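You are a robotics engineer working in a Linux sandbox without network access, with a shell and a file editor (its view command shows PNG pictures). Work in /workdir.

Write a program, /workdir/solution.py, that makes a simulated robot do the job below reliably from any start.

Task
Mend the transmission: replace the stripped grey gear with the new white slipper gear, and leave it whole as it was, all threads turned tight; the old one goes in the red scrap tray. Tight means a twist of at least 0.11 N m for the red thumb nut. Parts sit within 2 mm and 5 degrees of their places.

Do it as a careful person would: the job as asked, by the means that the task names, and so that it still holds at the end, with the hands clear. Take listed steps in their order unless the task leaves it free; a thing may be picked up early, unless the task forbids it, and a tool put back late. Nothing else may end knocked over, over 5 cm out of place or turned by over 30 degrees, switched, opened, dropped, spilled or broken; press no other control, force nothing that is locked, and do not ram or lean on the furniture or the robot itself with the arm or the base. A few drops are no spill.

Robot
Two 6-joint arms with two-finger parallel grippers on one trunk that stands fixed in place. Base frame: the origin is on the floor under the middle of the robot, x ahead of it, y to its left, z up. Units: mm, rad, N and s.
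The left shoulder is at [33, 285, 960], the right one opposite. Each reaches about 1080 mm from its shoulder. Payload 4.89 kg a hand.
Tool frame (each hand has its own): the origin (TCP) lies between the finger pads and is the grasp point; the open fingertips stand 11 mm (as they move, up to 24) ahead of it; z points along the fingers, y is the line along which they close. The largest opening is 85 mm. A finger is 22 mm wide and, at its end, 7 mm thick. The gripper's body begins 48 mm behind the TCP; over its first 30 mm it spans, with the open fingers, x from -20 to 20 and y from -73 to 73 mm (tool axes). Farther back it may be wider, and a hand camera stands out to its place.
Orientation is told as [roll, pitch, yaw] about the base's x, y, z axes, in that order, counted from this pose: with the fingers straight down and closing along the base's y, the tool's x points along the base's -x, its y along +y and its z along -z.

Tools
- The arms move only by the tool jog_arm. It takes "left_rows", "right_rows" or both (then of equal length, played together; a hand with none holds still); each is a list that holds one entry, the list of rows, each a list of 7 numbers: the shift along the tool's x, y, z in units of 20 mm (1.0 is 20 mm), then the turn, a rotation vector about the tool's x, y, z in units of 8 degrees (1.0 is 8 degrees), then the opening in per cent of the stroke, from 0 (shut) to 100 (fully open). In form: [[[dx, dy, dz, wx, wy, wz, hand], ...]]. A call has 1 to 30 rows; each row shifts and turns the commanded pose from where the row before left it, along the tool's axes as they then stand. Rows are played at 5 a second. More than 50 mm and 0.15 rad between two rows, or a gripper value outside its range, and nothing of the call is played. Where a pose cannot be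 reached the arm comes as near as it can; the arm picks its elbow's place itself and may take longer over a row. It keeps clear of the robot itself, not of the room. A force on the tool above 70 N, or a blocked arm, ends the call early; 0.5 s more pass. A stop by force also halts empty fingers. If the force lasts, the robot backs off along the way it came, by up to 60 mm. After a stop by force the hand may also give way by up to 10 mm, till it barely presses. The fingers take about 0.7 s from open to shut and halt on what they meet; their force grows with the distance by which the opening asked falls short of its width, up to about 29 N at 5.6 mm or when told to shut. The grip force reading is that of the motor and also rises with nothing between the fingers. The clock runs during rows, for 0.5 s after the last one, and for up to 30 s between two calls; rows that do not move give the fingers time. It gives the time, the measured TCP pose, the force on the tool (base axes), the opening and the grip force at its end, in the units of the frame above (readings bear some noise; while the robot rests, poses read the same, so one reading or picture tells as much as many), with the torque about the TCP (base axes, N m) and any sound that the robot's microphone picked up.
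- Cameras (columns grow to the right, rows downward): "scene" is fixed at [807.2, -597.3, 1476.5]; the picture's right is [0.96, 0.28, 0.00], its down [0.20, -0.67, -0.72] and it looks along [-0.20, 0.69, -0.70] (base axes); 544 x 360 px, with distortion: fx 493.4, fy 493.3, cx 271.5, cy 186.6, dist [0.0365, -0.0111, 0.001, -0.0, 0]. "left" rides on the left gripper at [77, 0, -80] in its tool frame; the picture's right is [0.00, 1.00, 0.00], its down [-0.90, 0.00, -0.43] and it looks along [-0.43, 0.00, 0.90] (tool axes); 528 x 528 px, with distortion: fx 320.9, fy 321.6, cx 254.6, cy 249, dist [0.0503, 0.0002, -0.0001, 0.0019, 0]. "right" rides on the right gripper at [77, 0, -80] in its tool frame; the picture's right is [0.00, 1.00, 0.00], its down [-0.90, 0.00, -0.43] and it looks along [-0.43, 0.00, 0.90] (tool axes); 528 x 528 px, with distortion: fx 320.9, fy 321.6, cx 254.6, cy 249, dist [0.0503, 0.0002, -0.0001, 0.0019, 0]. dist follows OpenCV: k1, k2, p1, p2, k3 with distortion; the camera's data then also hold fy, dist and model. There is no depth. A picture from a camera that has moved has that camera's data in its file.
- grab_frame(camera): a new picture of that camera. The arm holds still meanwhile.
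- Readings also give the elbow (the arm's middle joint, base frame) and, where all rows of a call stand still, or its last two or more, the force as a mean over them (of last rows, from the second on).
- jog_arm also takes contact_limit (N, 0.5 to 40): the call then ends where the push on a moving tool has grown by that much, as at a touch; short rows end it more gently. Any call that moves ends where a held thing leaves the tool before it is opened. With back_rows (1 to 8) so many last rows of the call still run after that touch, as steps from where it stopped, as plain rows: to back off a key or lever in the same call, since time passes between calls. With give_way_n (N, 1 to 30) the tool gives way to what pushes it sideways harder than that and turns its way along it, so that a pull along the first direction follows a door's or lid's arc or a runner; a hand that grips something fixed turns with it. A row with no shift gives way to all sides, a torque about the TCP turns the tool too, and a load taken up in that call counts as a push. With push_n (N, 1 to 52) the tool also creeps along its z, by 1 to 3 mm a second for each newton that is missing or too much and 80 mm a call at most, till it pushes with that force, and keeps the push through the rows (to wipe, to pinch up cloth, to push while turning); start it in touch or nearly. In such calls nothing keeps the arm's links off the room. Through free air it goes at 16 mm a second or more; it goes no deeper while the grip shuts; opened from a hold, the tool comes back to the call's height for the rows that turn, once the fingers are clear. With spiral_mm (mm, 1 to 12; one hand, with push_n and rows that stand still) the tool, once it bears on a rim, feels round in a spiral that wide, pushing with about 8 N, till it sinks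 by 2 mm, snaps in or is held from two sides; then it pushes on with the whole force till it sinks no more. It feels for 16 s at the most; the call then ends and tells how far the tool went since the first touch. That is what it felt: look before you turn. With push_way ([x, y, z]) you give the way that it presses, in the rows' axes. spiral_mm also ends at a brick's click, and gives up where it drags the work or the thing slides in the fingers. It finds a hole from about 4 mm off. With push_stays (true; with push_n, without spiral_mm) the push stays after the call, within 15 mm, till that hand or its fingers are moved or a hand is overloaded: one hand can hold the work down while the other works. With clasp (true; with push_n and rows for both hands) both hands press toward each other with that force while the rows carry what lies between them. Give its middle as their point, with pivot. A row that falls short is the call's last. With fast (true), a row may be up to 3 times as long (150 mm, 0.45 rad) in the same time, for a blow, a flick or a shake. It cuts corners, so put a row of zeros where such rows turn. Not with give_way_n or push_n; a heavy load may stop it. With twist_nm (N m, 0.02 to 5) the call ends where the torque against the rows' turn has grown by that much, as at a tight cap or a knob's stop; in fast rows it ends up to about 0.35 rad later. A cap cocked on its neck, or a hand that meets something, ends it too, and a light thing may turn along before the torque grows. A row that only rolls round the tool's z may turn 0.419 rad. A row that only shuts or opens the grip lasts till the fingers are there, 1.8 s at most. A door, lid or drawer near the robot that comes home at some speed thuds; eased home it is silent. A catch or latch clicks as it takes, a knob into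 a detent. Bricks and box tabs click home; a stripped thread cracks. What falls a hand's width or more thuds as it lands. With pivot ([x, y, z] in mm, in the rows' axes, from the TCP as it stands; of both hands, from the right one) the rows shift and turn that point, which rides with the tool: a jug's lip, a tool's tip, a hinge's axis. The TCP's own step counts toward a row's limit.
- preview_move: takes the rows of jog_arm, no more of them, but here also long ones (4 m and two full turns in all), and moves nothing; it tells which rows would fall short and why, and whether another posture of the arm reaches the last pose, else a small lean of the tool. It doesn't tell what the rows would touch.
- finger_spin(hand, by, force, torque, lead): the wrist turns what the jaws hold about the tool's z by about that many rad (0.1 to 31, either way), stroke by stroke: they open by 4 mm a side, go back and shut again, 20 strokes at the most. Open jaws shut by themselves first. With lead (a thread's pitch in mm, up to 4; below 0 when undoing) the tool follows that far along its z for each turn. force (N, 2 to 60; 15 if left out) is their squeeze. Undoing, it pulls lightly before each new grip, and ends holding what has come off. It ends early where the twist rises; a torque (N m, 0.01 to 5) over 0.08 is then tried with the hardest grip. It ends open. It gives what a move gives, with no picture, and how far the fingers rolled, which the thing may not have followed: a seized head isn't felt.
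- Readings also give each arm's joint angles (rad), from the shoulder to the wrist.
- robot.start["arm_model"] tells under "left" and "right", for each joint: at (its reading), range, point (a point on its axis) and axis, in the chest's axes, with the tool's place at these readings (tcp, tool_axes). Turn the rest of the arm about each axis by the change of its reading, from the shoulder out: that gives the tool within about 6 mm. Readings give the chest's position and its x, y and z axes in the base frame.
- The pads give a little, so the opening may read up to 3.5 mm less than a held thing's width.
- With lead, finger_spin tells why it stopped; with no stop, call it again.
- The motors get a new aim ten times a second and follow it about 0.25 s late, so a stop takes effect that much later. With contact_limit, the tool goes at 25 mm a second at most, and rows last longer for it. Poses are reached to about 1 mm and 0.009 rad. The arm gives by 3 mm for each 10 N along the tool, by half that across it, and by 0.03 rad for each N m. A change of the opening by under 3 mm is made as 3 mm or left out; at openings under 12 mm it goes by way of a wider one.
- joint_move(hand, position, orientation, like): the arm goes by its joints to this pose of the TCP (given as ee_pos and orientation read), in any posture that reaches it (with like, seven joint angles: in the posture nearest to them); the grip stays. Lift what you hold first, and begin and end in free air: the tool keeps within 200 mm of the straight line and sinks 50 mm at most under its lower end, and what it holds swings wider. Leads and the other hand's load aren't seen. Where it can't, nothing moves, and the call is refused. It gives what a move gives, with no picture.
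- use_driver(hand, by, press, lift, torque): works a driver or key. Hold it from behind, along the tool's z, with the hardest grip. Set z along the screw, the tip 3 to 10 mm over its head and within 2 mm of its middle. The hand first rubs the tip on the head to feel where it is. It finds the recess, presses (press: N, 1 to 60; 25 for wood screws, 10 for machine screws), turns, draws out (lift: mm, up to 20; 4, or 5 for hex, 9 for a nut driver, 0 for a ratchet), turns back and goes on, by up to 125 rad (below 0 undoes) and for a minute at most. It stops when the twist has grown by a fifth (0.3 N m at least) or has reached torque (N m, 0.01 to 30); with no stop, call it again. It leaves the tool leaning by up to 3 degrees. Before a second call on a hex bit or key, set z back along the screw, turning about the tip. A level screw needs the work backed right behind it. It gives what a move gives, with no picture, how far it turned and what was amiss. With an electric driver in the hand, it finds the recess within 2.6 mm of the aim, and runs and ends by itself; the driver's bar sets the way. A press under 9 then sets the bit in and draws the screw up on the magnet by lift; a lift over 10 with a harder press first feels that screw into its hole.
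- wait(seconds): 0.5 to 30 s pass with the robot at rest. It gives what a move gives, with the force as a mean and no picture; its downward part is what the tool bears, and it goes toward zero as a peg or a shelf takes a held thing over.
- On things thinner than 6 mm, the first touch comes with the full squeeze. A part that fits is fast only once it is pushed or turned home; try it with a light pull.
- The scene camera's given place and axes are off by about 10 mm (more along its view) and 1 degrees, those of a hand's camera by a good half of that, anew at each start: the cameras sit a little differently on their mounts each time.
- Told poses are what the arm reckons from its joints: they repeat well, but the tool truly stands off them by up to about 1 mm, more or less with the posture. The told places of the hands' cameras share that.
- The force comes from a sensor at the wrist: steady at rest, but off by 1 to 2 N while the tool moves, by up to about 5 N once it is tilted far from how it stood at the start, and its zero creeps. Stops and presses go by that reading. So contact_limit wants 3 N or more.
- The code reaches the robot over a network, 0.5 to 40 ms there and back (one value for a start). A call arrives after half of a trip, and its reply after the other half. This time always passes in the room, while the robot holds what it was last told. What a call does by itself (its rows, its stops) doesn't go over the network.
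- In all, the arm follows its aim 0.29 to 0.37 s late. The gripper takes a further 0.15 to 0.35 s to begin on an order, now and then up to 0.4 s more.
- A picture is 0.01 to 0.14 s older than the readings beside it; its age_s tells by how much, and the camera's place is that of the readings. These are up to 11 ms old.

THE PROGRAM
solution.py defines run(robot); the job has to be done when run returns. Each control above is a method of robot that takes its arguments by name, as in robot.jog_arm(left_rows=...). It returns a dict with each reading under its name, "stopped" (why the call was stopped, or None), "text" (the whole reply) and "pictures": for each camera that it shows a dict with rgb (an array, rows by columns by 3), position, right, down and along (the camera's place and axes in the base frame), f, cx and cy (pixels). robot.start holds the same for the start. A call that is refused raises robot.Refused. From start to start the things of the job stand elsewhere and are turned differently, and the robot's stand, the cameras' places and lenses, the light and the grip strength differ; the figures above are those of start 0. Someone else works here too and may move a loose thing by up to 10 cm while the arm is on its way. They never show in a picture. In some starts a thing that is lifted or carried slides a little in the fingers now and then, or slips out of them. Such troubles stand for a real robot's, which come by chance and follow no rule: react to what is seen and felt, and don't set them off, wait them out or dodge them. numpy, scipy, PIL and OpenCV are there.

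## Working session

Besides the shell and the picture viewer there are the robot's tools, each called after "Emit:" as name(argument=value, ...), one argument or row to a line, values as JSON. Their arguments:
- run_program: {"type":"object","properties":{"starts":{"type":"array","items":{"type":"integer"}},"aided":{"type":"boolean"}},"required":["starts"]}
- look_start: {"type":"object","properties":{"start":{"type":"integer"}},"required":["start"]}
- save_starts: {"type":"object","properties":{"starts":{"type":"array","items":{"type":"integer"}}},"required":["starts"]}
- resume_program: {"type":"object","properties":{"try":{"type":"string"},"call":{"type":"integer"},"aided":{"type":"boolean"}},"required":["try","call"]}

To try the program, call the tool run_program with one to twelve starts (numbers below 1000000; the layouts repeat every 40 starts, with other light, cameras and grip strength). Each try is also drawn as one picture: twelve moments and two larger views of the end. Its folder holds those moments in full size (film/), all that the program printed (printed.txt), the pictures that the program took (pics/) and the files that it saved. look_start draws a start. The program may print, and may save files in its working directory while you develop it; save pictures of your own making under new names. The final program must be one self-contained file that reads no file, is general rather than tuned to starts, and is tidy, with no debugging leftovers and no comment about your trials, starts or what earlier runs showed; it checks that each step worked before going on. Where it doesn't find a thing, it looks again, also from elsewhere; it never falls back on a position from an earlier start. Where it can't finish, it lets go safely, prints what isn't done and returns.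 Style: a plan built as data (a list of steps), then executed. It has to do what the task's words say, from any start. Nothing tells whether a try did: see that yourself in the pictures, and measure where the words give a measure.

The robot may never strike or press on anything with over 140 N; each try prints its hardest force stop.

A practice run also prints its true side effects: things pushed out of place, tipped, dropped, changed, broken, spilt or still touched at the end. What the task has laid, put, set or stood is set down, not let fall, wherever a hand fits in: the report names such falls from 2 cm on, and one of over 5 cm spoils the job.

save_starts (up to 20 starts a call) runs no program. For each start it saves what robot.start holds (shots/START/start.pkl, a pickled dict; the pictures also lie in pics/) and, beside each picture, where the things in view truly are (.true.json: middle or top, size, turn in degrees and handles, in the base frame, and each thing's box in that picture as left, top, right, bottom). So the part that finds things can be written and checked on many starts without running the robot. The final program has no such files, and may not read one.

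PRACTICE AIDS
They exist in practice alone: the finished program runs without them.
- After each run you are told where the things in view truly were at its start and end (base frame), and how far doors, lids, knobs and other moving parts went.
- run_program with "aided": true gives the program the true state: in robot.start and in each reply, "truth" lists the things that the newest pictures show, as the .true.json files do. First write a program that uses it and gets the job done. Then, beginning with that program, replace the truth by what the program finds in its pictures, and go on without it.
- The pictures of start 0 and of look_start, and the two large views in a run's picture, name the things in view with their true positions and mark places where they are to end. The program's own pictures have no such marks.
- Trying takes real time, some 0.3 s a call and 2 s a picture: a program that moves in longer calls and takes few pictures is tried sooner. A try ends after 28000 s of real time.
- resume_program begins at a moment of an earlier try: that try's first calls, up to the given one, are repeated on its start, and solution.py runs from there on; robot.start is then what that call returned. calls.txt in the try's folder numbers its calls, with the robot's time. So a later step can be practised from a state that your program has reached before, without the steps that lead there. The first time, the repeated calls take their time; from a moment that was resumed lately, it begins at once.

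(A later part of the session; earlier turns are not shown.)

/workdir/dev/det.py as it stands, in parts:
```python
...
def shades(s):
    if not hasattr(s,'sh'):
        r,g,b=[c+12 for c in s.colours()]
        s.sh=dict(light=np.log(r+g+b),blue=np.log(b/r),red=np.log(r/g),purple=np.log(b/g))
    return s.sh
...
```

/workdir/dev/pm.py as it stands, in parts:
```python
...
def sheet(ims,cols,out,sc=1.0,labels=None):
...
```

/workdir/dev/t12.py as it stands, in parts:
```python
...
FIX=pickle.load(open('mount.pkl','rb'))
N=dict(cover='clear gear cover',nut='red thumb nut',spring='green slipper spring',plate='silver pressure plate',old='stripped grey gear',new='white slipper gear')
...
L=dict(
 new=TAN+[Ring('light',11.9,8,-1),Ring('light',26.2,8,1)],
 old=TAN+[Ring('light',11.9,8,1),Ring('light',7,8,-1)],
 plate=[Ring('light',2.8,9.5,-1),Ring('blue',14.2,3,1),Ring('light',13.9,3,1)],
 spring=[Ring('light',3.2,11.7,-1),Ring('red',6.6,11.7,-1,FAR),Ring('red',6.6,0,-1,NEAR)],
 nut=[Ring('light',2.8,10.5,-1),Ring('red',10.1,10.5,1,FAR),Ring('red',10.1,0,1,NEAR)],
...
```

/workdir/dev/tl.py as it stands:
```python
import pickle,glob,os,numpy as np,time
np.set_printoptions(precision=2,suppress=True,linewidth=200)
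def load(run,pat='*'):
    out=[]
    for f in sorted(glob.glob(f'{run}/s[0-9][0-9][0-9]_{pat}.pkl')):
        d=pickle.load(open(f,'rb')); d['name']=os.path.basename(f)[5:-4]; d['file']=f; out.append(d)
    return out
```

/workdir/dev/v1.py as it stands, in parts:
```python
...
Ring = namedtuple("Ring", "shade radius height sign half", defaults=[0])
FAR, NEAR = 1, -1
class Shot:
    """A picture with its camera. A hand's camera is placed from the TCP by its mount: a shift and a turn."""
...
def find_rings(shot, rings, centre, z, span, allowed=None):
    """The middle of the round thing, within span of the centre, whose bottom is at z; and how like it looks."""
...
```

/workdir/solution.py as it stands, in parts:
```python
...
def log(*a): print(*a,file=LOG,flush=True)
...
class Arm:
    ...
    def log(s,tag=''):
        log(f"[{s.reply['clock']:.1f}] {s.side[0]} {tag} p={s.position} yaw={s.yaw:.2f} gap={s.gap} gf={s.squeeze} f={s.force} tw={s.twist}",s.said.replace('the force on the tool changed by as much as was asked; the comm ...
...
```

View /tmp/a.png

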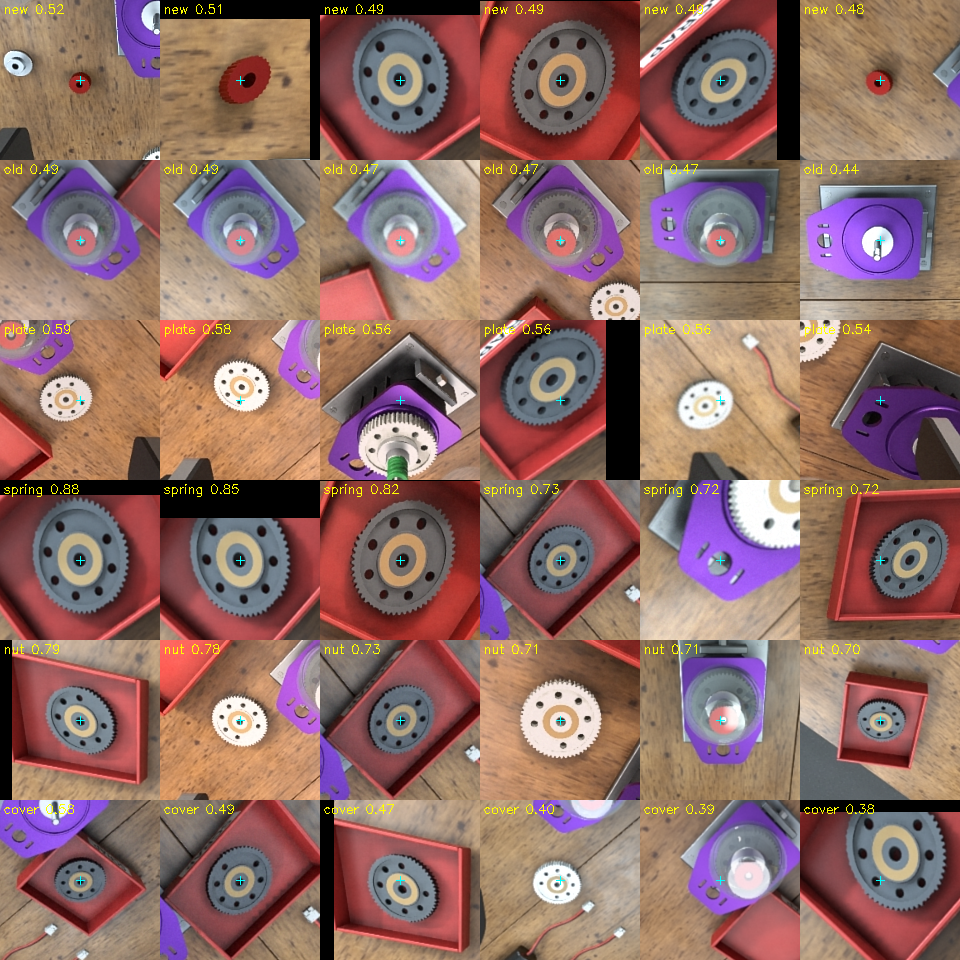

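```bash
cd /workdir/dev; cat > t13.py <<'E'
from t12 import *
H=dict(cover=25.5,nut=5.5,spring=6,plate=5,old=4,new=4); TIPS=dict(cover=34+23.2,nut=25.5,spring=25.7,plate=28.9,new=20.9)
HL=dict(L); HL['plate']=[Ring('light',2.9,10,-1),Ring('light',7.9,10,1)]; HL['spring']=[Ring('light',3.4,12,-1),Ring('red',6.6,11.7,-1,FAR),Ring('red',6.6,0,-1,NEAR)]
HL['cover']=[Ring('blue',16.5,48.5,1),Ring('light',16.5,48.5,1),Ring('blue',31.75,14,1,NEAR)]
for k in('new','plate','spring','nut','cover'):
  for pat in('held_','above_'):
    out=[]
    for run in sorted(glob.glob('../runs/013*')):
        d=load(run,pat+k)[-1]; s=Shot(d['pic'],d['p'],FIX[os.path.basename(run),d['side']]); c=np.array(d['truth'][N[k]]['centre'])
        zb=d['p'][2]-TIPS[k]; p,sc=find_rings(s,HL[k],d['p'][:2],zb,8); R=d['R'][:2,:2]
        e=R.T@(p-d['p'][:2]); t=R.T@(c[:2]-d['p'][:2]); out.append('(%4.1f %4.1f|%4.1f dz%4.1f|%.2f)'%(*e,t[0],c[2]-H[k]-zb,sc))
    print(k[:3],pat[:2],*out)
print()
for name,rings in dict(a=L['cover'],b=[Ring('blue',16.5,48.5,1,FAR),Ring('blue',31.75,14,1,NEAR)],c=[Ring('blue',16.5,48.5,1),Ring('blue',31.75,14,1,NEAR),Ring('blue',31.75,14,1)],
   d=[Ring('blue',16.5,48.5,1,FAR),Ring('blue',31.75,14,1,NEAR),Ring('light',16.5,48.5,1),Ring('blue',16.5,48.5,1)]).items():
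    T=[];F=[];E=[]
    for run in sorted(glob.glob('../runs/013*')):
        for d in load(run,'*'):
            if not d['name'].startswith(('far_','near_','parked_')): continue
            s=Shot(d['pic'],d['p'],FIX[os.path.basename(run),d['side']]); c=np.array(d['truth'][N['cover']]['centre'][:2]); tr=np.array(d['truth']['red scrap tray']['centre'][:2])
            if 'cover' in d['name']: p,sc=find_rings(s,rings,c,750,8); T.append(sc); E.append(d['R'][:2,:2].T@(p-c))
            if d['name'].startswith('far'): F.append(find_rings(s,rings,d['p'][:2],750,130,allowed=lambda P:(np.linalg.norm(P-c,axis=-1)>25)&(np.linalg.norm(P-tr,axis=-1)>70))[1])
    print(name,np.sort(T)[:5],np.sort(F)[::-1][:6],np.mean(E,0),np.std(E,0))
E
time python3 t13.py
```

```text
new he ( 0.2  0.0|-0.0 dz 0.5|0.88) ( 0.2 -0.0|-0.3 dz-0.7|0.91) (-0.7  0.1| 0.2 dz 0.0|0.86) ( 0.8  0.2|-0.2 dz-1.1|0.90) (-0.4  0.1| 0.1 dz-0.2|0.88) (-1.6  0.1|-0.8 dz 0.6|0.84)
new ab ( 0.2  0.0|-0.1 dz 0.1|0.89) ( 0.3 -0.0|-0.4 dz-0.9|0.84) (-0.7  0.2|-0.3 dz 0.1|0.85) ( 0.9  0.2|-0.7 dz-0.7|0.86) (-0.3  0.1|-0.3 dz-0.5|0.87) (-1.6  0.2|-1.7 dz-0.1|0.91)
pla he ( 0.2  0.0| 1.3 dz-0.2|0.96) (-0.2 -0.0|-0.3 dz 0.1|0.96) ( 0.8  0.1| 0.9 dz 0.5|0.95) ( 0.7  0.3|-0.4 dz-0.1|0.88) (-1.1  0.1|-0.3 dz 0.9|0.87) ( 0.0  0.2|-0.5 dz-0.1|0.95)
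pla ab ( 0.3  0.0| 0.6 dz-0.1|0.96) (-0.1 -0.1| 0.1 dz-0.5|0.95) ( 0.9  0.2| 0.6 dz 0.1|0.94) ( 0.9  0.4|-0.3 dz-0.5|0.90) (-1.0  0.0|-0.3 dz 1.0|0.82) ( 0.1  0.2| 0.2 dz 0.4|0.95)
spr he ( 0.4  0.2| 0.3 dz-0.5|0.93) (-0.3  0.0|-0.2 dz 0.1|0.92) (-1.0  0.2|-0.6 dz 0.3|0.93) ( 0.8  0.4| 0.1 dz 0.4|0.86) (-0.5  0.1| 0.4 dz 1.1|0.90) ( 0.7 -0.1|-0.0 dz 0.3|0.94)
spr ab ( 0.0  0.1| 0.7 dz-1.2|0.90) (-0.4  0.1|-0.0 dz 0.4|0.92) (-1.1  0.3|-1.5 dz 0.7|0.89) ( 0.7  0.3| 0.8 dz 0.7|0.89) (-0.9  0.1| 0.2 dz 1.3|0.95) ( 0.4  0.2| 0.6 dz 0.9|0.89)
nut he (-1.1 -0.0|-0.1 dz 0.0|0.94) (-0.6 -0.1| 0.4 dz 0.1|0.98) ( 0.1  0.2| 0.6 dz 0.1|0.96) ( 1.1  0.4| 0.6 dz-0.6|0.88) (-1.5  0.2|-0.4 dz 0.1|0.98) (-1.6  0.2|-0.7 dz 0.2|0.92)
nut ab (-1.1 -0.0| 0.2 dz 0.0|0.98) (-0.5 -0.1| 0.6 dz-0.3|0.98) ( 0.2  0.3| 0.5 dz 0.6|0.97) (-0.9  0.5| 0.6 dz 1.9|0.96) (-1.4  0.4| 0.2 dz-0.2|0.97) (-1.3  0.2|-0.7 dz 0.9|0.96)
cov he (-0.6  0.1|-0.1 dz-0.6|0.34) (-0.1 -2.2| 0.8 dz-0.5|0.38) (-0.6 -0.9|-0.1 dz 0.2|0.38) (-0.2  1.2| 0.5 dz-0.6|0.37) (-1.5 -0.3|-0.8 dz 0.1|0.29) (-0.1  0.7| 0.5 dz-0.5|0.37)
cov ab (-0.7  0.1| 0.7 dz-0.8|0.37) (-0.1 -2.4| 0.6 dz-0.8|0.32) (-1.1 -0.8|-0.3 dz 0.0|0.32) ( 0.4 -0.4|-0.3 dz-0.4|0.23) (-1.9  0.1|-0.5 dz-0.3|0.39) (-0.0  0.2| 0.7 dz-0.4|0.32)

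a [0.56 0.56 0.56 0.61 0.62] [0.37 0.35 0.34 0.34 0.33 0.33] [0.13 0.1 ] [0.47 0.45]
b [0.61 0.66 0.69 0.71 0.73] [0.55 0.53 0.51 0.48 0.48 0.47] [0.05 0.2 ] [0.54 0.43]
c [0.6  0.61 0.61 0.67 0.68] [0.42 0.39 0.37 0.36 0.36 0.36] [0.01 0.16] [0.45 0.45]
d [0.55 0.58 0.6  0.63 0.67] [0.49 0.42 0.42 0.42 0.41 0.41] [0.17 0.13] [0.53 0.46]
real	0m11.331s
user	0m10.249s
sys	0m1.526s
```

```bash
cd /workdir/dev; cat > t14.py <<'E'
from tl import *; import json
def reach(z): return np.hypot(np.sqrt(max(815.0**2 - (z - 718.0)**2, 0)) + 100, 133)
for n in range(40):
    st=pickle.load(open(f'../shots/{n}/start.pkl','rb')); T={}
    for f in glob.glob(f'../shots/{n}/pics/*.true.json'):
        j=json.load(open(f)); 
        for t in (j if isinstance(j,list) else j.get('things',j.get('truth'))):
            if 'centre' in t or 'top' in t: T[t['name']]=np.array(t.get('centre',t.get('top')))[:2]
    B={s:np.array(st['arm_model'][s]['point'][0][:2])+st['chest position'][:2] for s in('left','right')}
    o='%2d'%n
    for k,z in(('stripped grey gear',900),('red scrap tray',863),('white slipper gear',800)):
        o+=' | %s L%4.0f R%4.0f'%(k[:5],*[reach(z)-np.linalg.norm(T[k]-B[s]) for s in B])
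    print(o,'d %.0f %.0f'%(np.linalg.norm(T['stripped grey gear']-T['white slipper gear']),np.linalg.norm(T['stripped grey gear']-T['red scrap tray'])))
print(st.keys()); print(st['text'][:300]); print(sorted(T))
E
python3 t14.py
```

```text
 0 | strip L 128 R 113 | red s L 131 R 213 | white L -30 R  96 d 185 102
 1 | strip L  99 R  15 | red s L  29 R -74 | white L -66 R  69 d 244 100
 2 | strip L 187 R 171 | red s L 181 R 292 | white L  52 R 105 d 153 123
 3 | strip L 139 R 162 | red s L 148 R 276 | white L  53 R 161 d 106 113
 4 | strip L 128 R 113 | red s L 308 R 217 | white L  39 R 156 d 135 178
 5 | strip L 139 R 162 | red s L  63 R 259 | white L  52 R 175 d 112 155
 6 | strip L 145 R 210 | red s L 317 R 317 | white L -38 R 129 d 200 179
 7 | strip L 139 R 162 | red s L 315 R 268 | white L -39 R 188 d 222 179
 8 | strip L  99 R  15 | red s L 140 R 134 | white L -15 R  15 d 147 113
 9 | strip L 139 R 162 | red s L  91 R  71 | white L -24 R  98 d 179 100
10 | strip L 225 R 127 | red s L 407 R 210 | white L 164 R 260 d 168 179
11 | strip L 129 R 114 | red s L 309 R 217 | white L  18 R  53 d 128 178
12 | strip L 138 R 162 | red s L 315 R 268 | white L  42 R 170 d 121 179
13 | strip L 163 R  72 | red s L 346 R 165 | white L  42 R  -3 d 140 178
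14 | strip L  99 R  15 | red s L 150 R 127 | white L  -4 R  64 d 165 105
15 | strip L 163 R  72 | red s L 160 R 206 | white L -16 R  88 d 224 142
16 | strip L 128 R 113 | red s L 309 R 217 | white L  51 R 159 d 123 178
17 | strip L  99 R  15 | red s L 284 R 118 | white L  20 R 116 d 182 179
18 | strip L 177 R 122 | red s L 123 R 238 | white L -45 R 121 d 261 153
19 | strip L 115 R  64 | red s L 165 R 181 | white L  12 R  25 d 119 109
20 | strip L  36 R  36 | red s L 184 R  18 | white L -62 R 121 d 194 179
21 | strip L 187 R 171 | red s L 365 R 265 | white L  63 R 214 d 165 179
22 | strip L 129 R 114 | red s L 309 R 217 | white L -27 R 110 d 188 178
23 | strip L 177 R 121 | red s L 358 R 215 | white L  98 R 161 d 117 179
24 | strip L 129 R 113 | red s L 309 R 217 | white L  43 R 176 d 145 178
25 | strip L 138 R 162 | red s L 316 R 267 | white L   4 R 205 d 182 179
26 | strip L 237 R 178 | red s L 415 R 260 | white L  67 R 134 d 186 179
27 | strip L 210 R  77 | red s L 181 R  -2 | white L 163 R 216 d 169 87
28 | strip L 176 R 122 | red s L 358 R 215 | white L   2 R  76 d 193 179
29 | strip L  99 R  15 | red s L 151 R 124 | white L -23 R  61 d 186 102
30 | strip L 139 R 162 | red s L 316 R 267 | white L  45 R 269 d 183 179
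31 | strip L  99 R  15 | red s L 129 R 121 | white L -35 R  30 d 179 103
32 | strip L 163 R  73 | red s L 217 R 177 | white L -56 R  63 d 260 97
33 | strip L 237 R 178 | red s L 415 R 260 | white L  26 R 189 d 243 179
34 | strip L 163 R  72 | red s L 346 R 166 | white L   5 R  85 d 198 178
35 | strip L 129 R 114 | red s L 309 R 217 | white L -44 R 206 d 266 178
36 | strip L 139 R 162 | red s L  36 R 251 | white L  -6 R 101 d 161 175
37 | strip L 177 R 122 | red s L 358 R 216 | white L  33 R 181 d 201 179
38 | strip L 128 R 113 | red s L 308 R 217 | white L  57 R 224 d 170 178
39 | strip L 129 R 114 | red s L 309 R 217 | white L  58 R 159 d 116 178
dict_keys(['stopped', 'text', 'clock', 'left_ee_pos', 'left_orientation', 'left_ft_force', 'left_wrist_torque', 'left_finger_gap', 'left_finger_force', 'left_joint angles', 'left_elbow', 'right_ee_pos', 'right_orientation', 'right_ft_force', 'right_wrist_torque', 'right_finger_gap', 'right_finger_force', 'right_joint angles', 'right_elbow', 'chest position', 'chest axes', 'pictures', 'arm_model'])
clock: 0.0
left_ee_pos: [534.5, 169.0, 1079.6]
left_orientation: [0.002, 0.0, -0.002]
left_ft_force: [0.0, 0.0, 0.0]
left_wrist_torque: [0.0, 0.0, 0.0]
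left_finger_gap: 85.3
left_finger_force: 0.1
left_joint angles: [0.234, 0.077, 0.0, 1.653, 1.73, 1.573, 0.234]
left_elbow: [90.0, 406.1, 1383.9]
rig
['clear gear cover', 'green slipper spring', 'red scrap tray', 'red thumb nut', 'silver pressure plate', 'stripped grey gear', 'white slipper gear']
```

```bash
cd /workdir/dev; cat > main.py <<'E'
"""Mends the transmission: swaps its stripped grey gear for the white one and closes it up again.

Lengths are in mm, angles in rad, forces in N and twists in N m, all in the robot's base frame.
"""
from collections import namedtuple

import cv2
import numpy as np
from scipy.optimize import least_squares
from scipy.spatial.transform import Rotation

BENCH = 750.0                   # height of the bench top
CARRY = BENCH + 92              # a carried part's underside clears the shaft at this height
TRAVEL = BENCH + 130            # the empty hand's TCP clears the whole transmission at this height
OVERVIEW = BENCH + 220          # TCP height for wide looks
OPEN = 85.0
THREAD = 6.0                    # the nut runs this far down the shaft, at 1 mm a turn
TIGHT = 0.11
TRAY_SIZE = (104, 84)
ATTEMPTS = 5

# A ring is a round edge across which a shade is higher (sign 1) or lower (-1) on the inside. Of an outline, only
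# the half far from the camera or near to it shows. A look is a set of rings, the least likeness that counts as
# seen and, if given, the colour of the face at a radius and a height. Heights count from the part's underside.
Ring = namedtuple("Ring", "shade radius height sign half", defaults=[0])
Look = namedtuple("Look", "rings least face", defaults=[None])
FAR, NEAR = 1, -1

# seat: height of its underside over the bench when fitted; width: where it is gripped; tips: height of the
# fingertips over its underside in that grip; loose, held, fitted: its looks on the bench, in the hand, on the shaft.
Part = namedtuple("Part", "name seat height radius width tips loose held fitted")

PAD = (Ring("blue", 11.9, 8, -1), Ring("blue", 7, 8, 1))
GREY_FACE = Look(PAD + (Ring("light", 11.9, 8, 1), Ring("light", 7, 8, -1)), 0.6)
WHITE_FACE = Look(PAD + (Ring("light", 11.9, 8, -1), Ring("light", 7, 8, 1)), 0.55)
COILS = (Ring("red", 6.6, 11.7, -1, FAR), Ring("red", 6.6, 0, -1, NEAR))
KNURL = (Ring("light", 2.8, 10.5, -1), Ring("red", 10.1, 10.5, 1, FAR), Ring("red", 10.1, 0, 1, NEAR))
DOME = (Ring("blue", 16.5, 48.5, 1), Ring("light", 16.5, 48.5, 1), Ring("blue", 31.75, 14, 1, NEAR))

OLD_GEAR = Part("grey gear", 44, 8, 27, 54, 1, GREY_FACE, GREY_FACE, GREY_FACE)
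NEW_GEAR = Part("white gear", 44, 8, 27, 54, 1, WHITE_FACE, WHITE_FACE, WHITE_FACE)
PLATE = Part("pressure plate", 52, 10, 14, 16, 4.8,
             Look((Ring("light", 2.8, 9.5, -1), Ring("blue", 14.2, 3, 1), Ring("light", 13.9, 3, 1)), 0.68),
             Look((Ring("light", 2.9, 10, -1), Ring("light", 7.9, 10, 1)), 0.55),
             Look((Ring("light", 13.9, 3, 1),), 0.25))
SPRING = Part("spring", 62, 12, 7, 13.7, 1.5,
              Look(COILS + (Ring("light", 3.2, 11.7, -1),), 0.7, ("green", 5, 11.7)),
              Look(COILS + (Ring("light", 3.4, 12, -1),), 0.55),
              Look(COILS + (Ring("red", 3.3, 11.7, 1),), 0.5, ("green", 5, 11.7)))
NUT = Part("thumb nut", 74, 11, 10.5, 20.5, 1.5,
           Look(KNURL, 0.7, ("red", 7, 10.5)), Look(KNURL, 0.55), Look((Ring("red", 10.1, 10.5, 1),), 0.5))
COVER = Part("cover", 39, 51, 32, 32.5, 34,
             Look(DOME + (Ring("blue", 31.75, 14, 1),), 0.44), Look(DOME, 0.25),
             Look((Ring("purple", 32, 6, -1), Ring("light", 16.5, 48.5, 1)), 0.3))
BARE_SHAFT = Look((Ring("purple", 14, 44, -1),), 0.5)
CLOSED_BOX = Look((Ring("red", 10.1, 84.5, 1), Ring("purple", 27.5, 52, -1)), 0.4)


class Setback(Exception):
    """Something did not work this time; the step may be tried again."""


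# ---------------------------------------------------------------------------------------------------- pictures

class Shot:
    """A picture with its camera. A hand's camera is placed from the TCP by its mount: a shift and a turn."""

    def __init__(self, picture, anchor=None, mount=None):
        self.told_axes = Rotation.from_matrix([picture["right"], picture["down"], picture["along"]]).as_matrix()
        self.anchor = np.array(picture["position"] if anchor is None else anchor, float)
        self.told_mount = np.r_[self.told_axes @ (picture["position"] - self.anchor), 0, 0, 0]
        self.focal = np.array([picture["f"], picture.get("fy", picture["f"])], float)
        self.middle = np.array([picture["cx"], picture["cy"]], float)
        self.dist = np.array(picture.get("dist", np.zeros(5)), float)
        self.place(self.told_mount if mount is None else mount)
        red, green, blue = cv2.split(cv2.GaussianBlur(np.array(picture["rgb"], np.float32), (0, 0), 0.7) + 12)
        self.shades = {"light": np.log(red + green + blue), "red": np.log(red / green),
                       "blue": np.log(blue / red), "purple": np.log(blue / green)}
        brown = (red > 1.02 * green) & (red < 1.55 * green) & (green > 1.05 * blue) & (green < 1.75 * blue)
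        usual = np.median(self.shades["blue"][brown]) if brown.any() else 0
        self.masks = {"wood": brown & (red > 50) & (self.shades["blue"] < usual + 0.25),
                      "purple": (blue > 1.4 * green) & (red > 1.1 * green) & (blue > 0.9 * red) & (blue > 60),
                      "red": (red > 1.6 * green) & (red > 1.5 * blue) & (green < 1.3 * blue),
                      "green": (green > 1.15 * red) & (green > 1.1 * blue)}

    def place(self, mount):
        self.position = self.anchor + self.told_axes.T @ mount[:3]
        self.axes = Rotation.from_rotvec(mount[3:]).as_matrix() @ self.told_axes

    def project(self, points):
        q = (points - self.position) @ self.axes.T
        depth = np.maximum(q[..., 2], 1.0)
        x, y = np.clip(q[..., 0] / depth, -2, 2), np.clip(q[..., 1] / depth, -2, 2)
        k1, k2, p1, p2, k3 = self.dist
        r = x * x + y * y
        scale = 1 + r * (k1 + r * (k2 + r * k3))
        bent = np.stack([x * scale + 2 * p1 * x * y + p2 * (r + 2 * x * x),
                         y * scale + 2 * p2 * x * y + p1 * (r + 2 * y * y)], -1)
        return bent * self.focal + self.middle

    def on_plane(self, pixels, z):
        """Where the rays through these pixels meet the level plane at height z."""
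        flat = ((np.array(pixels, float) - self.middle) / self.focal).reshape(-1, 1, 2)
        flat = cv2.undistortPoints(flat, np.eye(3), self.dist).reshape(-1, 2)
        rays = np.c_[flat, np.ones(len(flat))] @ self.axes
        return self.position + rays * ((z - self.position[2]) / np.minimum(rays[:, 2], -1e-3))[:, None]

    def sample(self, image, grid):
        """The image's values at a grid of points in the room (0 outside the picture)."""
        pixels = self.project(grid).astype(np.float32)
        return cv2.remap(np.asarray(image, np.float32), pixels[..., 0], pixels[..., 1], cv2.INTER_LINEAR)


def heading(angle):
    return np.array([np.cos(angle), np.sin(angle)])


def distance(a, b):
    return np.linalg.norm(np.asarray(a)[..., :2] - np.asarray(b)[..., :2], axis=-1)


def level_grid(centre, cells, cell, z):
    """A level square of points, so many cells to each side of the centre."""
    steps = np.arange(-cells, cells + 1) * cell
    x, y = np.meshgrid(centre[0] + steps, centre[1] + steps, indexing="ij")
    return np.dstack([x, y, np.full(x.shape, float(z))])


def middle_of_peak(places, score, share):
    weight = np.maximum(score - share * score.max(), 0).ravel() + 1e-9
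    return weight @ places.reshape(len(weight), -1)[:, :2] / weight.sum()


def likeness(shot, look, centre, z, cells, cell, width):
    """For each place of a grid, how well the look's rings would lie on edges in the picture (1 at best)."""
    places = level_grid(centre, cells, cell, z)[..., :2]
    sight = (places - shot.position[:2]).astype(np.float32)
    size, ways = len(places), [heading(angle) for angle in np.arange(32) * np.pi / 16]

    def reader(image, radius, height):
        border = int(radius / cell) + 1
        flat = shot.sample(image, level_grid(centre, cells + border, cell, z + height))

        def at(offset):
            i, j = border + np.rint(offset / cell).astype(int)
            return flat[i:i + size, j:j + size]
        return at

    score = np.zeros((size, size), np.float32)
    for ring in look.rings:
        shade = reader(shot.shades[ring.shade], ring.radius + width, ring.height)
        for way in ways:
            step = ring.sign * (shade((ring.radius - width) * way) - shade((ring.radius + width) * way))
            step /= np.sqrt(step * step + 0.015)
            score += 2 * step * (ring.half * (sight @ way) > 0) if ring.half else step
    if look.face:
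        colour, radius, height = look.face
        face = reader(shot.masks[colour], radius, height)
        score *= sum(face(radius * way) for way in ways) > 0.3 * len(ways)
    return places, score / (len(ways) * len(look.rings))


def find_round(shot, look, centre, z, span, shun=()):
    """The middle of the thing with this look and its underside at z, within span of the centre; or None."""
    pixel = np.linalg.norm(shot.position - [*centre[:2], z]) / shot.focal[0]
    if span > 2.5:
        cell = float(np.clip(pixel, 1.0, 1.5))
        places, score = likeness(shot, look, centre, z, int(span / cell) + 1, cell, 1.3 * cell)
        for middle, radius in shun:
            score[distance(places, middle) < radius] = -1
        centre = places.reshape(-1, 2)[score.argmax()]
    places, score = likeness(shot, look, centre, z, int(min(span, 2.5) / 0.2), 0.2, min(1.5 * pixel, 2.0))
    return middle_of_peak(places, score, 0.85) if score.max() >= look.least else None


def find_motor_plate(shot):
    """The middle of the transmission's purple plate, or None."""
    mask = cv2.morphologyEx(shot.masks["purple"].astype(np.uint8), cv2.MORPH_OPEN, np.ones((3, 3)))
    count, labels = cv2.connectedComponents(cv2.dilate(mask, np.ones((5, 5))))
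    found = []
    for label in range(1, count):
        rows, columns = np.nonzero((labels == label) & (mask > 0))
        points = shot.on_plane(np.c_[columns, rows], BENCH + COVER.seat)[:, :2].astype(np.float32)
        area = cv2.contourArea(cv2.convexHull(points))
        if 1200 < area < 24000:
            found.append((area, cv2.minAreaRect(points)[0]))
    return np.array(max(found)[1]) if found else None


def find_tray(shot, centre, span):
    """The middle of the scrap tray and the heading of its long sides, even if half of it is hidden; or None."""
    cell, fits = 2.0, []
    evidence = shot.masks["red"].astype(np.float32) - shot.masks["wood"]
    square = level_grid((0, 0), int((span + 60) / cell), cell, 0)
    angles = np.radians(np.arange(0, 180, 4))
    for angle in angles:
        grid = square @ Rotation.from_euler("z", -angle).as_matrix() + [*centre[:2], BENCH + 13]
        score = cv2.blur(shot.sample(evidence, grid), tuple(int(side / cell) + 3 for side in TRAY_SIZE[::-1]))
        fits.append((score.max(), middle_of_peak(grid, score, 0.98)))
    scores = np.array([fit[0] for fit in fits])
    if scores.max() < 0.25:
        return None
    doubled = middle_of_peak(heading(2 * angles).T, scores, 0.97)
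    return fits[scores.argmax()][1], np.arctan2(doubled[1], doubled[0]) / 2


def summit(score):
    """The place of a map's highest value, to a fraction of a cell, and that value (-1 if on the border)."""
    i, j = np.unravel_index(np.argmax(score), score.shape)
    if not (0 < i < score.shape[0] - 1 and 0 < j < score.shape[1] - 1):
        return np.array([i, j], float), -1.0
    around = score[i - 1:i + 2, j - 1:j + 2].astype(float)
    slope = np.array([around[2, 1] - around[0, 1], around[1, 2] - around[1, 0]]) / 2
    cross = (around[2, 2] + around[0, 0] - around[0, 2] - around[2, 0]) / 4
    curve = np.array([[around[2, 1] + around[0, 1] - 2 * around[1, 1], cross],
                      [cross, around[1, 2] + around[1, 0] - 2 * around[1, 1]]])
    return np.array([i, j]) - np.clip(np.linalg.pinv(curve) @ slope, -1, 1), float(score[i, j])


def grain_matches(shots, centre, search):
    """For each two pictures, the pairs of pixels that show the same bit of the bench's grain."""
    cell, size = 0.8, 16
    grid = level_grid(centre, 280, cell, BENCH)
    grain, usable = [], []
    for shot in shots:
        flat = shot.sample(shot.shades["light"], grid)
        grain.append(cv2.GaussianBlur(flat, (0, 0), 0.8) - cv2.GaussianBlur(flat, (0, 0), 5))
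        near = distance(grid, shot.position) < 1.3 * (shot.position[2] - BENCH)
        usable.append(cv2.blur(shot.sample(shot.masks["wood"], grid) * near, (2 * size + 12,) * 2) > 0.95)
    span = size + search
    spots = [(i, j) for i in range(span, len(grid) - span, 24) for j in range(span, len(grid) - span, 24)]
    matches = []
    for a in range(len(shots)):
        for b in range(a):
            pairs = []
            for i, j in spots:
                if usable[a][i, j] and usable[b][i, j]:
                    peak, best = summit(cv2.matchTemplate(grain[b][i - span:i + span + 1, j - span:j + span + 1],
                                                          grain[a][i - size:i + size + 1, j - size:j + size + 1],
                                                          cv2.TM_CCOEFF_NORMED))
                    if best > 0.5:
                        pairs.append([grid[i, j], grid[i, j] + [*((peak - search) * cell), 0]])
            if pairs:
                pairs = np.array(pairs)
                matches.append((shots[a], shots[b], shots[a].project(pairs[:, 0]), shots[b].project(pairs[:, 1])))
    return matches


def fit_mount(shots, centre):
    """The camera's mount that makes the bench's grain agree between the pictures; None if none does."""
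    told = shots[0].told_mount
    spread = np.array([6.0] * 3 + [0.012] * 3)

    def misfit(trial, matches):
        for shot in shots:
            shot.place(trial)
        gaps = [(a.on_plane(p, BENCH) - b.on_plane(q, BENCH))[:, :2].ravel() for a, b, p, q in matches]
        return np.concatenate(gaps + [0.1 * (trial - told) / spread])

    mount = told
    for search, tolerance in ((36, 1.0), (5, 0.2), (3, 0.15)):
        matches = grain_matches(shots, centre, search)
        if sum(len(match[2]) for match in matches) < 60:
            return None
        mount = least_squares(misfit, mount, args=(matches,), loss="cauchy", f_scale=tolerance, x_scale=spread).x
        rest = np.median(np.abs(misfit(mount, matches)))
    return mount if rest < 0.35 and np.all(np.abs(mount - told) < 5 * spread) else None


class BenchMap:
    """Where the bench has been seen to be bare."""
    CELLS, CELL = 220, 2.0

    def __init__(self, centre):
        self.grid = level_grid(centre, self.CELLS, self.CELL, BENCH)
        self.bare = np.zeros(self.grid.shape[:2], bool)
        self.blocked = distance(self.grid, centre) < 45

    def add(self, shot):
        steep = distance(self.grid, shot.position) < 1.2 * (shot.position[2] - BENCH)
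        self.bare |= steep & (cv2.blur(shot.sample(shot.masks["wood"], self.grid), (5, 5)) > 0.7)

    def add_motor_plate(self, shot):
        purple = shot.sample(shot.masks["purple"], self.grid + [0, 0, COVER.seat])
        self.blocked |= cv2.blur(purple, (3, 3)) > 0.9

    def disc(self, centre, radius):
        return distance(self.grid, centre) < radius

    def room(self, discs):
        """For each cell, the way to the nearest thing, counting these discs as things."""
        free = self.bare & ~self.blocked
        for centre, radius in discs:
            free &= ~self.disc(centre, radius)
        return self.CELL * cv2.distanceTransform(np.pad(free, 1).astype(np.uint8), cv2.DIST_L2, 5)[1:-1, 1:-1]

    def cell_of(self, point):
        return tuple(np.clip(np.rint((point - self.grid[0, 0, :2]) / self.CELL).astype(int), 0, 2 * self.CELLS))


# -------------------------------------------------------------------------------------------------------- arms

def tool_axes(yaw, pitch=0.0):
    """Fingers down, turned about the vertical by yaw and then leant about their closing line by pitch."""
    return Rotation.from_euler("ZY", [yaw, pitch]).as_matrix() @ np.diag([-1.0, 1.0, -1.0])


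def grip_height(part, underside):
    """The TCP's height when it grips the part; the fingertips stand farther ahead the more they are shut."""
    return underside + part.tips + np.interp(part.width, [21, 30, 42.5, 54.4], [24, 23.5, 22, 19.8])


class Arm:
    """One arm, moved in the base frame. It keeps track of the commanded pose, which jog_arm's rows start from."""

    def __init__(self, robot, side):
        self.robot, self.side = robot, side
        model = robot.start["arm_model"][side]
        self.base = np.add(model["point"][0][:2], robot.start["chest position"][:2])
        self.wrist_sign = np.sign(model["axis"][-1][2])
        self.mount, self.sightings = None, []
        self.opening, self.pitch, self.heard = OPEN, 0.0, ""
        self.read(robot.start)
        self.aim_where_it_is()

    def read(self, reply):
        def reading(name):
            return np.array(reply[f"{self.side}_{name}"], float)

        self.position, self.joints = reading("ee_pos"), reading("joint angles")
        self.axes = Rotation.from_euler("xyz", reading("orientation")).as_matrix() @ tool_axes(0)
        self.lift, self.twist = reading("ft_force")[2], reading("wrist_torque")[2]
        self.gap, self.squeeze = float(reading("finger_gap")), float(reading("finger_force"))
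        self.heard += "".join(line for line in reply["text"].splitlines() if line.startswith("heard"))

    def aim_where_it_is(self):
        self.aim, self.aim_axes = self.position.copy(), self.axes.copy()
        rough = self.wrist_sign * (self.joints[-1] - self.joints[0])
        exact = np.arctan2(-self.axes[0, 1], self.axes[1, 1])
        self.yaw = rough + (exact - rough + np.pi) % (2 * np.pi) - np.pi

    @property
    def shaft(self):
        """The shaft's place as this arm has seen it."""
        return np.mean(self.sightings, axis=0)

    def yaw_range(self):
        middle = self.yaw - self.wrist_sign * self.joints[-1]
        return middle - 2.85, middle + 2.85

    def margin(self, places, z):
        """How far these places lie inside the reach of the upright hand at this height."""
        return np.hypot(np.sqrt(815.0 ** 2 - (z - 718.0) ** 2) + 100, 133) - distance(places, self.base)

    def within(self, place, z, spare=10):
        """The point at this height that is nearest to the place and can be reached."""
        inward = (self.base - place[:2]) / distance(self.base, place)
        return [*(place[:2] + inward * max(0, spare - self.margin(place, z))), z]

    def holds(self, part):
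        return abs(self.gap - part.width) < 4 and self.squeeze > 10

    def move(self, *legs, **options):
        """Goes along straight legs; False if it was stopped on the way.

        A leg may give: to, z or dz, yaw, pitch, gap (mm), step (mm a row) and rest (still rows at its end).
        """
        rows, point, axes, yaw, pitch = [], self.aim, self.aim_axes, self.yaw, self.pitch
        upright_only = True
        for leg in legs:
            self.opening = leg.get("gap", self.opening)
            hand = min(100.0, 100 * self.opening / OPEN)
            goal = np.r_[leg.get("to", []), point[len(leg.get("to", [])):]]
            goal[2] = leg.get("z", goal[2]) + leg.get("dz", 0)
            start, shift = point, goal - point
            turn = np.array([leg.get("yaw", yaw) - yaw, leg.get("pitch", pitch) - pitch])
            rolls = not shift.any() and not turn[1] and not pitch and np.allclose(axes, tool_axes(yaw), atol=1e-9)
            upright_only &= not shift[:2].any() and not turn.any()
            count = int(np.ceil(max(np.linalg.norm(shift) / leg.get("step", 45),
                                    np.linalg.norm(turn) / (0.41 if rolls else 0.13), 1e-9)))
            for share in np.arange(1, count + 1) / count:
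                new_point, new_axes = start + share * shift, tool_axes(*([yaw, pitch] + share * turn))
                rotation = Rotation.from_matrix(axes.T @ new_axes).as_rotvec() / np.radians(8)
                rows.append(np.r_[axes.T @ (new_point - point) / 20, rotation, hand].round(7).tolist())
                point, axes = new_point, new_axes
            rows += [[0] * 6 + [hand]] * leg.get("rest", 0)
            yaw, pitch = yaw + turn[0], pitch + turn[1]
        for first in range(0, len(rows), 30):
            reply = self.robot.jog_arm(**{f"{self.side}_rows": [rows[first:first + 30]]}, **options)
            self.read(reply)
            if reply["stopped"]:
                if upright_only and "lies on the row's line" in reply["text"]:
                    self.aim, self.aim_axes = np.array([*point[:2], self.position[2]]), axes
                else:
                    self.aim_where_it_is()
                return False
        self.aim, self.aim_axes, self.yaw, self.pitch = point, axes, yaw, pitch
        return True

    def go(self, *legs, **options):
        """A move that has to get through."""
        if not self.move(*legs, **options):
            raise Setback("a move was stopped on its way")

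    def centre_on(self, place):
        """Brings the measured TCP over the place; small steps alone would vanish in the arm's play."""
        for _ in range(3):
            error = place - self.position[:2]
            if np.linalg.norm(error) < 0.35:
                return
            self.go(dict(dz=4), dict(to=self.aim[:2] + np.clip(error, -8, 8), dz=-4))

    def feel_round(self, push):
        """Presses down and feels for the hole in a spiral."""
        still = [0] * 6 + [100 * self.opening / OPEN]
        self.read(self.robot.jog_arm(**{f"{self.side}_rows": [[still, still]]}, push_n=push, spiral_mm=4))
        self.aim_where_it_is()

    def look(self):
        return Shot(self.robot.grab_frame(camera=self.side)["pictures"][self.side], self.position, self.mount)


# ----------------------------------------------------------------------------------------------------- the job

class Job:
    """What is known of the work, and the steps of the plan. Each step first looks how things stand."""

    def __init__(self, robot):
        self.robot = robot
        self.arms = [Arm(robot, side) for side in ("left", "right")]
        self.arm = self.shaft = self.map = self.tray = self.held = None
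        self.places = {}            # where the loose parts were last seen
        self.nut_rise = 0.0         # how far the nut stands over its seat

    # Choosing and preparing an arm

    def stand_aside(self, arm):
        arm.go(dict(z=max(arm.aim[2], OVERVIEW - 40)), dict(yaw=0),
               dict(to=[arm.base[0] + 390, np.sign(arm.base[1]) * 450, BENCH + 330], rest=1))

    def use(self, *points):
        """Takes an arm that reaches the shaft and these points (x, y, z), with its camera calibrated."""
        def margin(arm):
            return min(arm.margin(point, point[2]) for point in (*points, [*self.shaft, CARRY + 30]))

        if self.arm is None or margin(self.arm) < 20:
            best = max(self.arms, key=margin)
            if best is not self.arm:
                self.stand_aside(next(arm for arm in self.arms if arm is not best))
                self.arm = best
                best.go(dict(to=best.within(self.shaft, OVERVIEW), yaw=0, gap=OPEN, rest=1))
        if self.arm.mount is None:
            self.calibrate()
        if not self.arm.sightings:
            self.inspect_shaft()
        return self.arm

    def calibrate(self):
        """Looks at the transmission from several sides; that gives the camera's mount and the free bench."""
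        arm, shots = self.arm, []
        views = [(0, OVERVIEW, 0), (70, OVERVIEW, 1.6), (0, TRAVEL, 1.6),
                 (-70, OVERVIEW, -1.6), (0, TRAVEL, -1.6), (0, TRAVEL, 0)]
        for aside, z, yaw in views:
            arm.go(dict(to=arm.within(self.shaft + [-abs(aside) / 2, aside], z), yaw=yaw, gap=OPEN, rest=1))
            shots.append(arm.look())
            if self.map is None and z == OVERVIEW:
                self.shaft = first_found(find_round(shots[-1], CLOSED_BOX, self.shaft, BENCH, 80), self.shaft)
        mount = fit_mount(shots, self.shaft)
        if mount is None:
            raise Setback("the hand's camera could not be calibrated")
        if self.map is None:
            seen = [find_round(shot, CLOSED_BOX, self.shaft, BENCH, 60) for shot in shots]
            seen = [place for place in seen if place is not None]
            if len(seen) < 2:
                raise Setback("the transmission is not to be seen")
            self.shaft = np.median(seen, axis=0)
            self.map = BenchMap(self.shaft)
        arm.mount = mount
        for shot in shots:
            self.map.add(shot)
            self.map.add_motor_plate(shot)

    # Finding things

    def scene(self):
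        return Shot(self.robot.grab_frame(camera="scene")["pictures"]["scene"])

    def rise(self):
        self.arm.go(dict(z=max(self.arm.aim[2], TRAVEL), step=25))

    def hover(self, place, z, yaw=0.0):
        """Takes the empty hand over a place and looks."""
        arm = self.arm
        point = arm.within(place, z)
        if arm.aim[2] < TRAVEL and distance(arm.aim, place) > 5:
            self.rise()
        if abs(arm.yaw - yaw) > 0.5 and distance(arm.aim, place) < 5 or abs(arm.yaw) > 2.2:
            arm.go(dict(yaw=yaw))
        arm.go(dict(to=point[:2], z=max(z, arm.aim[2]), yaw=yaw, gap=OPEN), dict(z=z, rest=1))
        shot = arm.look()
        self.map.add(shot)
        return shot

    def wide_looks(self, place):
        """Pictures from ever wider around a place, each with the middle and the span of what it shows."""
        for z, yaw in ((TRAVEL, 1.6), (OVERVIEW, 1.6), (OVERVIEW, -1.6)):
            yield self.hover(place, z, yaw), place, 200
        self.stand_aside(self.arm)
        yield self.scene(), self.shaft, 400
        for angle in np.arange(6) * np.pi / 3:
            yield self.hover(self.shaft + 200 * heading(angle), OVERVIEW), self.shaft + 200 * heading(angle), 220

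    def inspect_shaft(self):
        """The topmost part on the shaft (None if it is bare); also notes exactly where the shaft is."""
        arm = self.arm
        for yaw in (0.0, 1.2, -1.2):
            shot = self.hover(arm.shaft if arm.sightings else self.shaft, TRAVEL - 10, yaw)
            looks = [(part, part.fitted, part.seat + self.nut_rise * (part is NUT))
                     for part in (NUT, SPRING, OLD_GEAR, NEW_GEAR)]
            for part, look, seat in looks + [(None, BARE_SHAFT, 0), (PLATE, PLATE.fitted, PLATE.seat)]:
                place = find_round(shot, look, self.shaft, BENCH + seat, 4)
                if place is None:
                    continue
                if part is NUT and find_round(shot, COVER.fitted, place, BENCH + COVER.seat, 0.6) is not None:
                    part = COVER
                if not arm.sightings or part in (None, COVER, OLD_GEAR, NEW_GEAR):
                    arm.sightings += [place] * (3 if part is None else 1)
                return part
        raise Setback("what is on the shaft cannot be made out")

    def other_things(self, part):
        """Discs that the other loose parts and the tray take up."""
        discs = [(place, other.radius) for other, place in self.places.items() if other is not part]
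        return discs + [(self.tray[0], 56)] * (self.tray is not None and part is not OLD_GEAR)

    def see(self, part, shot, centre, span):
        """Looks for a loose part in a picture and notes its place."""
        shun = [(place, 0.8 * radius) for place, radius in self.other_things(part)] + [(self.shaft, 25)]
        place = find_round(shot, part.loose, centre, BENCH, span, shun)
        if place is not None:
            self.places[part] = place
        return place is not None

    def seek(self, part):
        for shot, centre, span in self.wide_looks(self.places.get(part, self.shaft)):
            if self.see(part, shot, centre, span):
                return
        raise Setback(f"the {part.name} is not to be seen")

    def seek_tray(self):
        for shot, centre, span in self.wide_looks(self.shaft):
            self.tray = find_tray(shot, centre, span)
            if self.tray:
                return
        raise Setback("the scrap tray is not to be seen")

    def free_spot(self, part):
        """A bare place near the transmission, well within reach and with room for the fingers."""
        grid = self.map.grid
        room = self.map.room([(place, radius + 10) for place, radius in self.other_things(part)]) - part.radius
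        way, margin = distance(grid, self.shaft), self.arm.margin(grid, TRAVEL)
        worth = 8 * np.minimum(room, 45) - way + 0.5 * np.minimum(margin, 120)
        worth[(room < 12) | (way < 115) | (margin < 25)] = -np.inf
        if np.isinf(worth.max()):
            raise Setback(f"there is no free place for the {part.name}")
        return grid.reshape(-1, 3)[worth.argmax(), :2]

    def grip_yaw(self, part, place, choices=np.arange(-11, 12) * 0.2):
        """The turn of the hand that keeps fingers, body and camera best clear of the things around."""
        room = self.map.room(self.other_things(part))
        tall = [(self.shaft, 45)] + [(at, 25) for other, at in self.places.items() if other is COVER is not part]

        def worth(yaw):
            ahead, across = -heading(yaw), heading(yaw + np.pi / 2)
            fingers = min(room[self.map.cell_of(place + side * (part.width / 2 + 14) * across + edge * ahead)]
                          for side in (-1, 1) for edge in (-8, 8))
            body = min(distance(place + offset, at) - radius for at, radius in tall
                       for offset in (55 * across, -55 * across, 45 * ahead, 85 * ahead))
            return 3 * min(fingers, 16) + min(body, 35) - 3 * abs(yaw)

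        return max(choices, key=worth)

    # Handling parts

    def carry(self, *legs, **options):
        """Moves with the held part and checks that it is still there; False if the move was stopped."""
        part, arm = self.held, self.arm
        done = arm.move(*legs, **options)
        self.places[part] = arm.position[:2]
        if not arm.holds(part):
            self.held = None
            raise Setback(f"the {part.name} slipped out")
        if not done and not options:
            raise Setback("a move was stopped on its way")
        return done

    def reach_for(self, part, place, underside):
        """Lowers the fingers round a part."""
        arm, z = self.arm, grip_height(part, underside)
        arm.go(dict(to=place, gap=part.width + 14))
        arm.centre_on(place)
        if not arm.move(dict(z=z, step=5), contact_limit=5) and arm.position[2] > z + 2:
            raise Setback(f"the fingers met something on their way to the {part.name}")

    def grip(self, part):
        self.arm.go(dict(gap=0))
        if not self.arm.holds(part):
            raise Setback(f"the fingers missed the {part.name}")

    def lift(self, part):
        """Lifts the gripped part to the carrying height, gently at first."""
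        self.held = part
        self.carry(dict(dz=6, step=2), dict(z=grip_height(part, CARRY), step=12))

    def let_go(self, part, wider=14):
        self.held = None
        self.arm.go(dict(gap=part.width + wider), dict(dz=max(35, part.height), step=15))

    def lift_off(self, part):
        """Takes the topmost part off the shaft."""
        self.reach_for(part, self.arm.shaft, BENCH + part.seat + self.nut_rise * (part is NUT))
        if part is NUT:
            self.unscrew()
        else:
            self.grip(part)
        self.lift(part)

    def pick_up(self, part):
        """Takes a part from the bench, looking again on the way in case it has been moved."""
        z = grip_height(part, BENCH)
        for _ in range(8):
            expected = self.places[part]
            arm = self.use([*expected, z + 40])
            if not self.see(part, self.hover(expected, TRAVEL, self.grip_yaw(part, expected)), expected, 140):
                self.seek(part)
                continue
            place = self.places[part]
            if distance(place, expected) > 8:
                continue
            if arm.margin(place, z + 40) < 2:
                raise Setback(f"the {part.name} is out of reach")
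            self.map.bare |= self.map.disc(place, part.radius + 8)
            arm.go(dict(to=arm.within(place, z + 65, 2), yaw=self.grip_yaw(part, place), gap=part.width + 14))
            arm.go(dict(to=place, z=z + part.height - part.tips + 14, step=5, rest=1), contact_limit=7)
            if self.see(part, arm.look(), place, 100) and distance(self.places[part], place) < 3:
                self.reach_for(part, self.places[part], BENCH)
                self.grip(part)
                self.lift(part)
                return
        raise Setback(f"the {part.name} does not stay where it is seen")

    def set_down(self, part, floor, wider=14):
        """Lowers the held part until it touches the floor, and lets go."""
        arm, z = self.arm, grip_height(part, floor)
        self.carry(dict(z=z + 28, step=25))
        self.carry(dict(z=z + 8, step=5), dict(z=z - 6, step=2.5), contact_limit=3.5)
        if arm.position[2] > z + 6:
            self.map.blocked |= self.map.disc(arm.position, part.radius + 10)
            raise Setback(f"something is in the way under the {part.name}")
        self.let_go(part, wider)

    def park(self):
        """Stands the held part on a free bit of the bench."""
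        part, arm = self.held, self.arm
        spot = self.free_spot(part)
        yaw = self.grip_yaw(part, spot)
        if abs(arm.yaw) > 2.2:
            self.carry(dict(yaw=yaw))
        self.carry(dict(to=spot, yaw=yaw))
        self.set_down(part, BENCH)
        if not self.see(part, self.hover(spot, arm.aim[2], yaw), spot, 15):
            self.seek(part)

    def line_up(self, part, yaw=0.0):
        """Brings the held part's bore over the shaft; gives how far it sits off the TCP, along the tool's x."""
        arm = self.arm
        self.carry(dict(to=arm.shaft, yaw=0))
        self.carry(dict(yaw=yaw, rest=1))
        underside = arm.position[2] - grip_height(part, 0)
        seen = find_round(arm.look(), part.held, arm.position[:2], underside, 6)
        if seen is None and part is not COVER:
            raise Setback(f"the {part.name} sits askew in the fingers")
        offset = 0.0 if seen is None else (seen - arm.position[:2]) @ arm.axes[:2, 0]
        arm.centre_on(arm.shaft + offset * heading(yaw))
        return offset

    def lower_onto_shaft(self, part, rise, slack):
        """Lowers the held part until it rests so far over its seat, feeling for the shaft if it lands on it."""
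        arm, z = self.arm, grip_height(part, BENCH + part.seat) + rise
        self.carry(dict(z=z - 3, step=3), contact_limit=6)
        if arm.position[2] > z + slack:
            arm.feel_round(8)
            self.carry(dict(z=z - 3, step=3), contact_limit=6)
        if arm.position[2] > z + 4:
            raise Setback(f"the {part.name} does not go down to its seat")

    # The nut

    def nut_is_fast(self, idle):
        """Pulls lightly on the gripped nut; idle is the force that the hand reads when it is free."""
        for _ in range(2):
            self.arm.go(dict(dz=2.5, rest=2))
            if self.arm.lift < idle - 2.8:
                return True
        return False

    def regrip_nut(self, yaw):
        """Lets the nut go, winds the wrist to this yaw and grips again; gives the twist read meanwhile."""
        arm, z = self.arm, grip_height(NUT, BENCH + NUT.seat + self.nut_rise)
        arm.go(dict(z=z), dict(gap=NUT.width + 11), dict(to=arm.shaft), dict(yaw=yaw, rest=1))
        idle = arm.twist
        self.grip(NUT)
        return idle

    def turn_nut(self, start, end, **options):
        """One stroke of the wrist, following the thread; False if it was stopped."""
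        arm = self.arm
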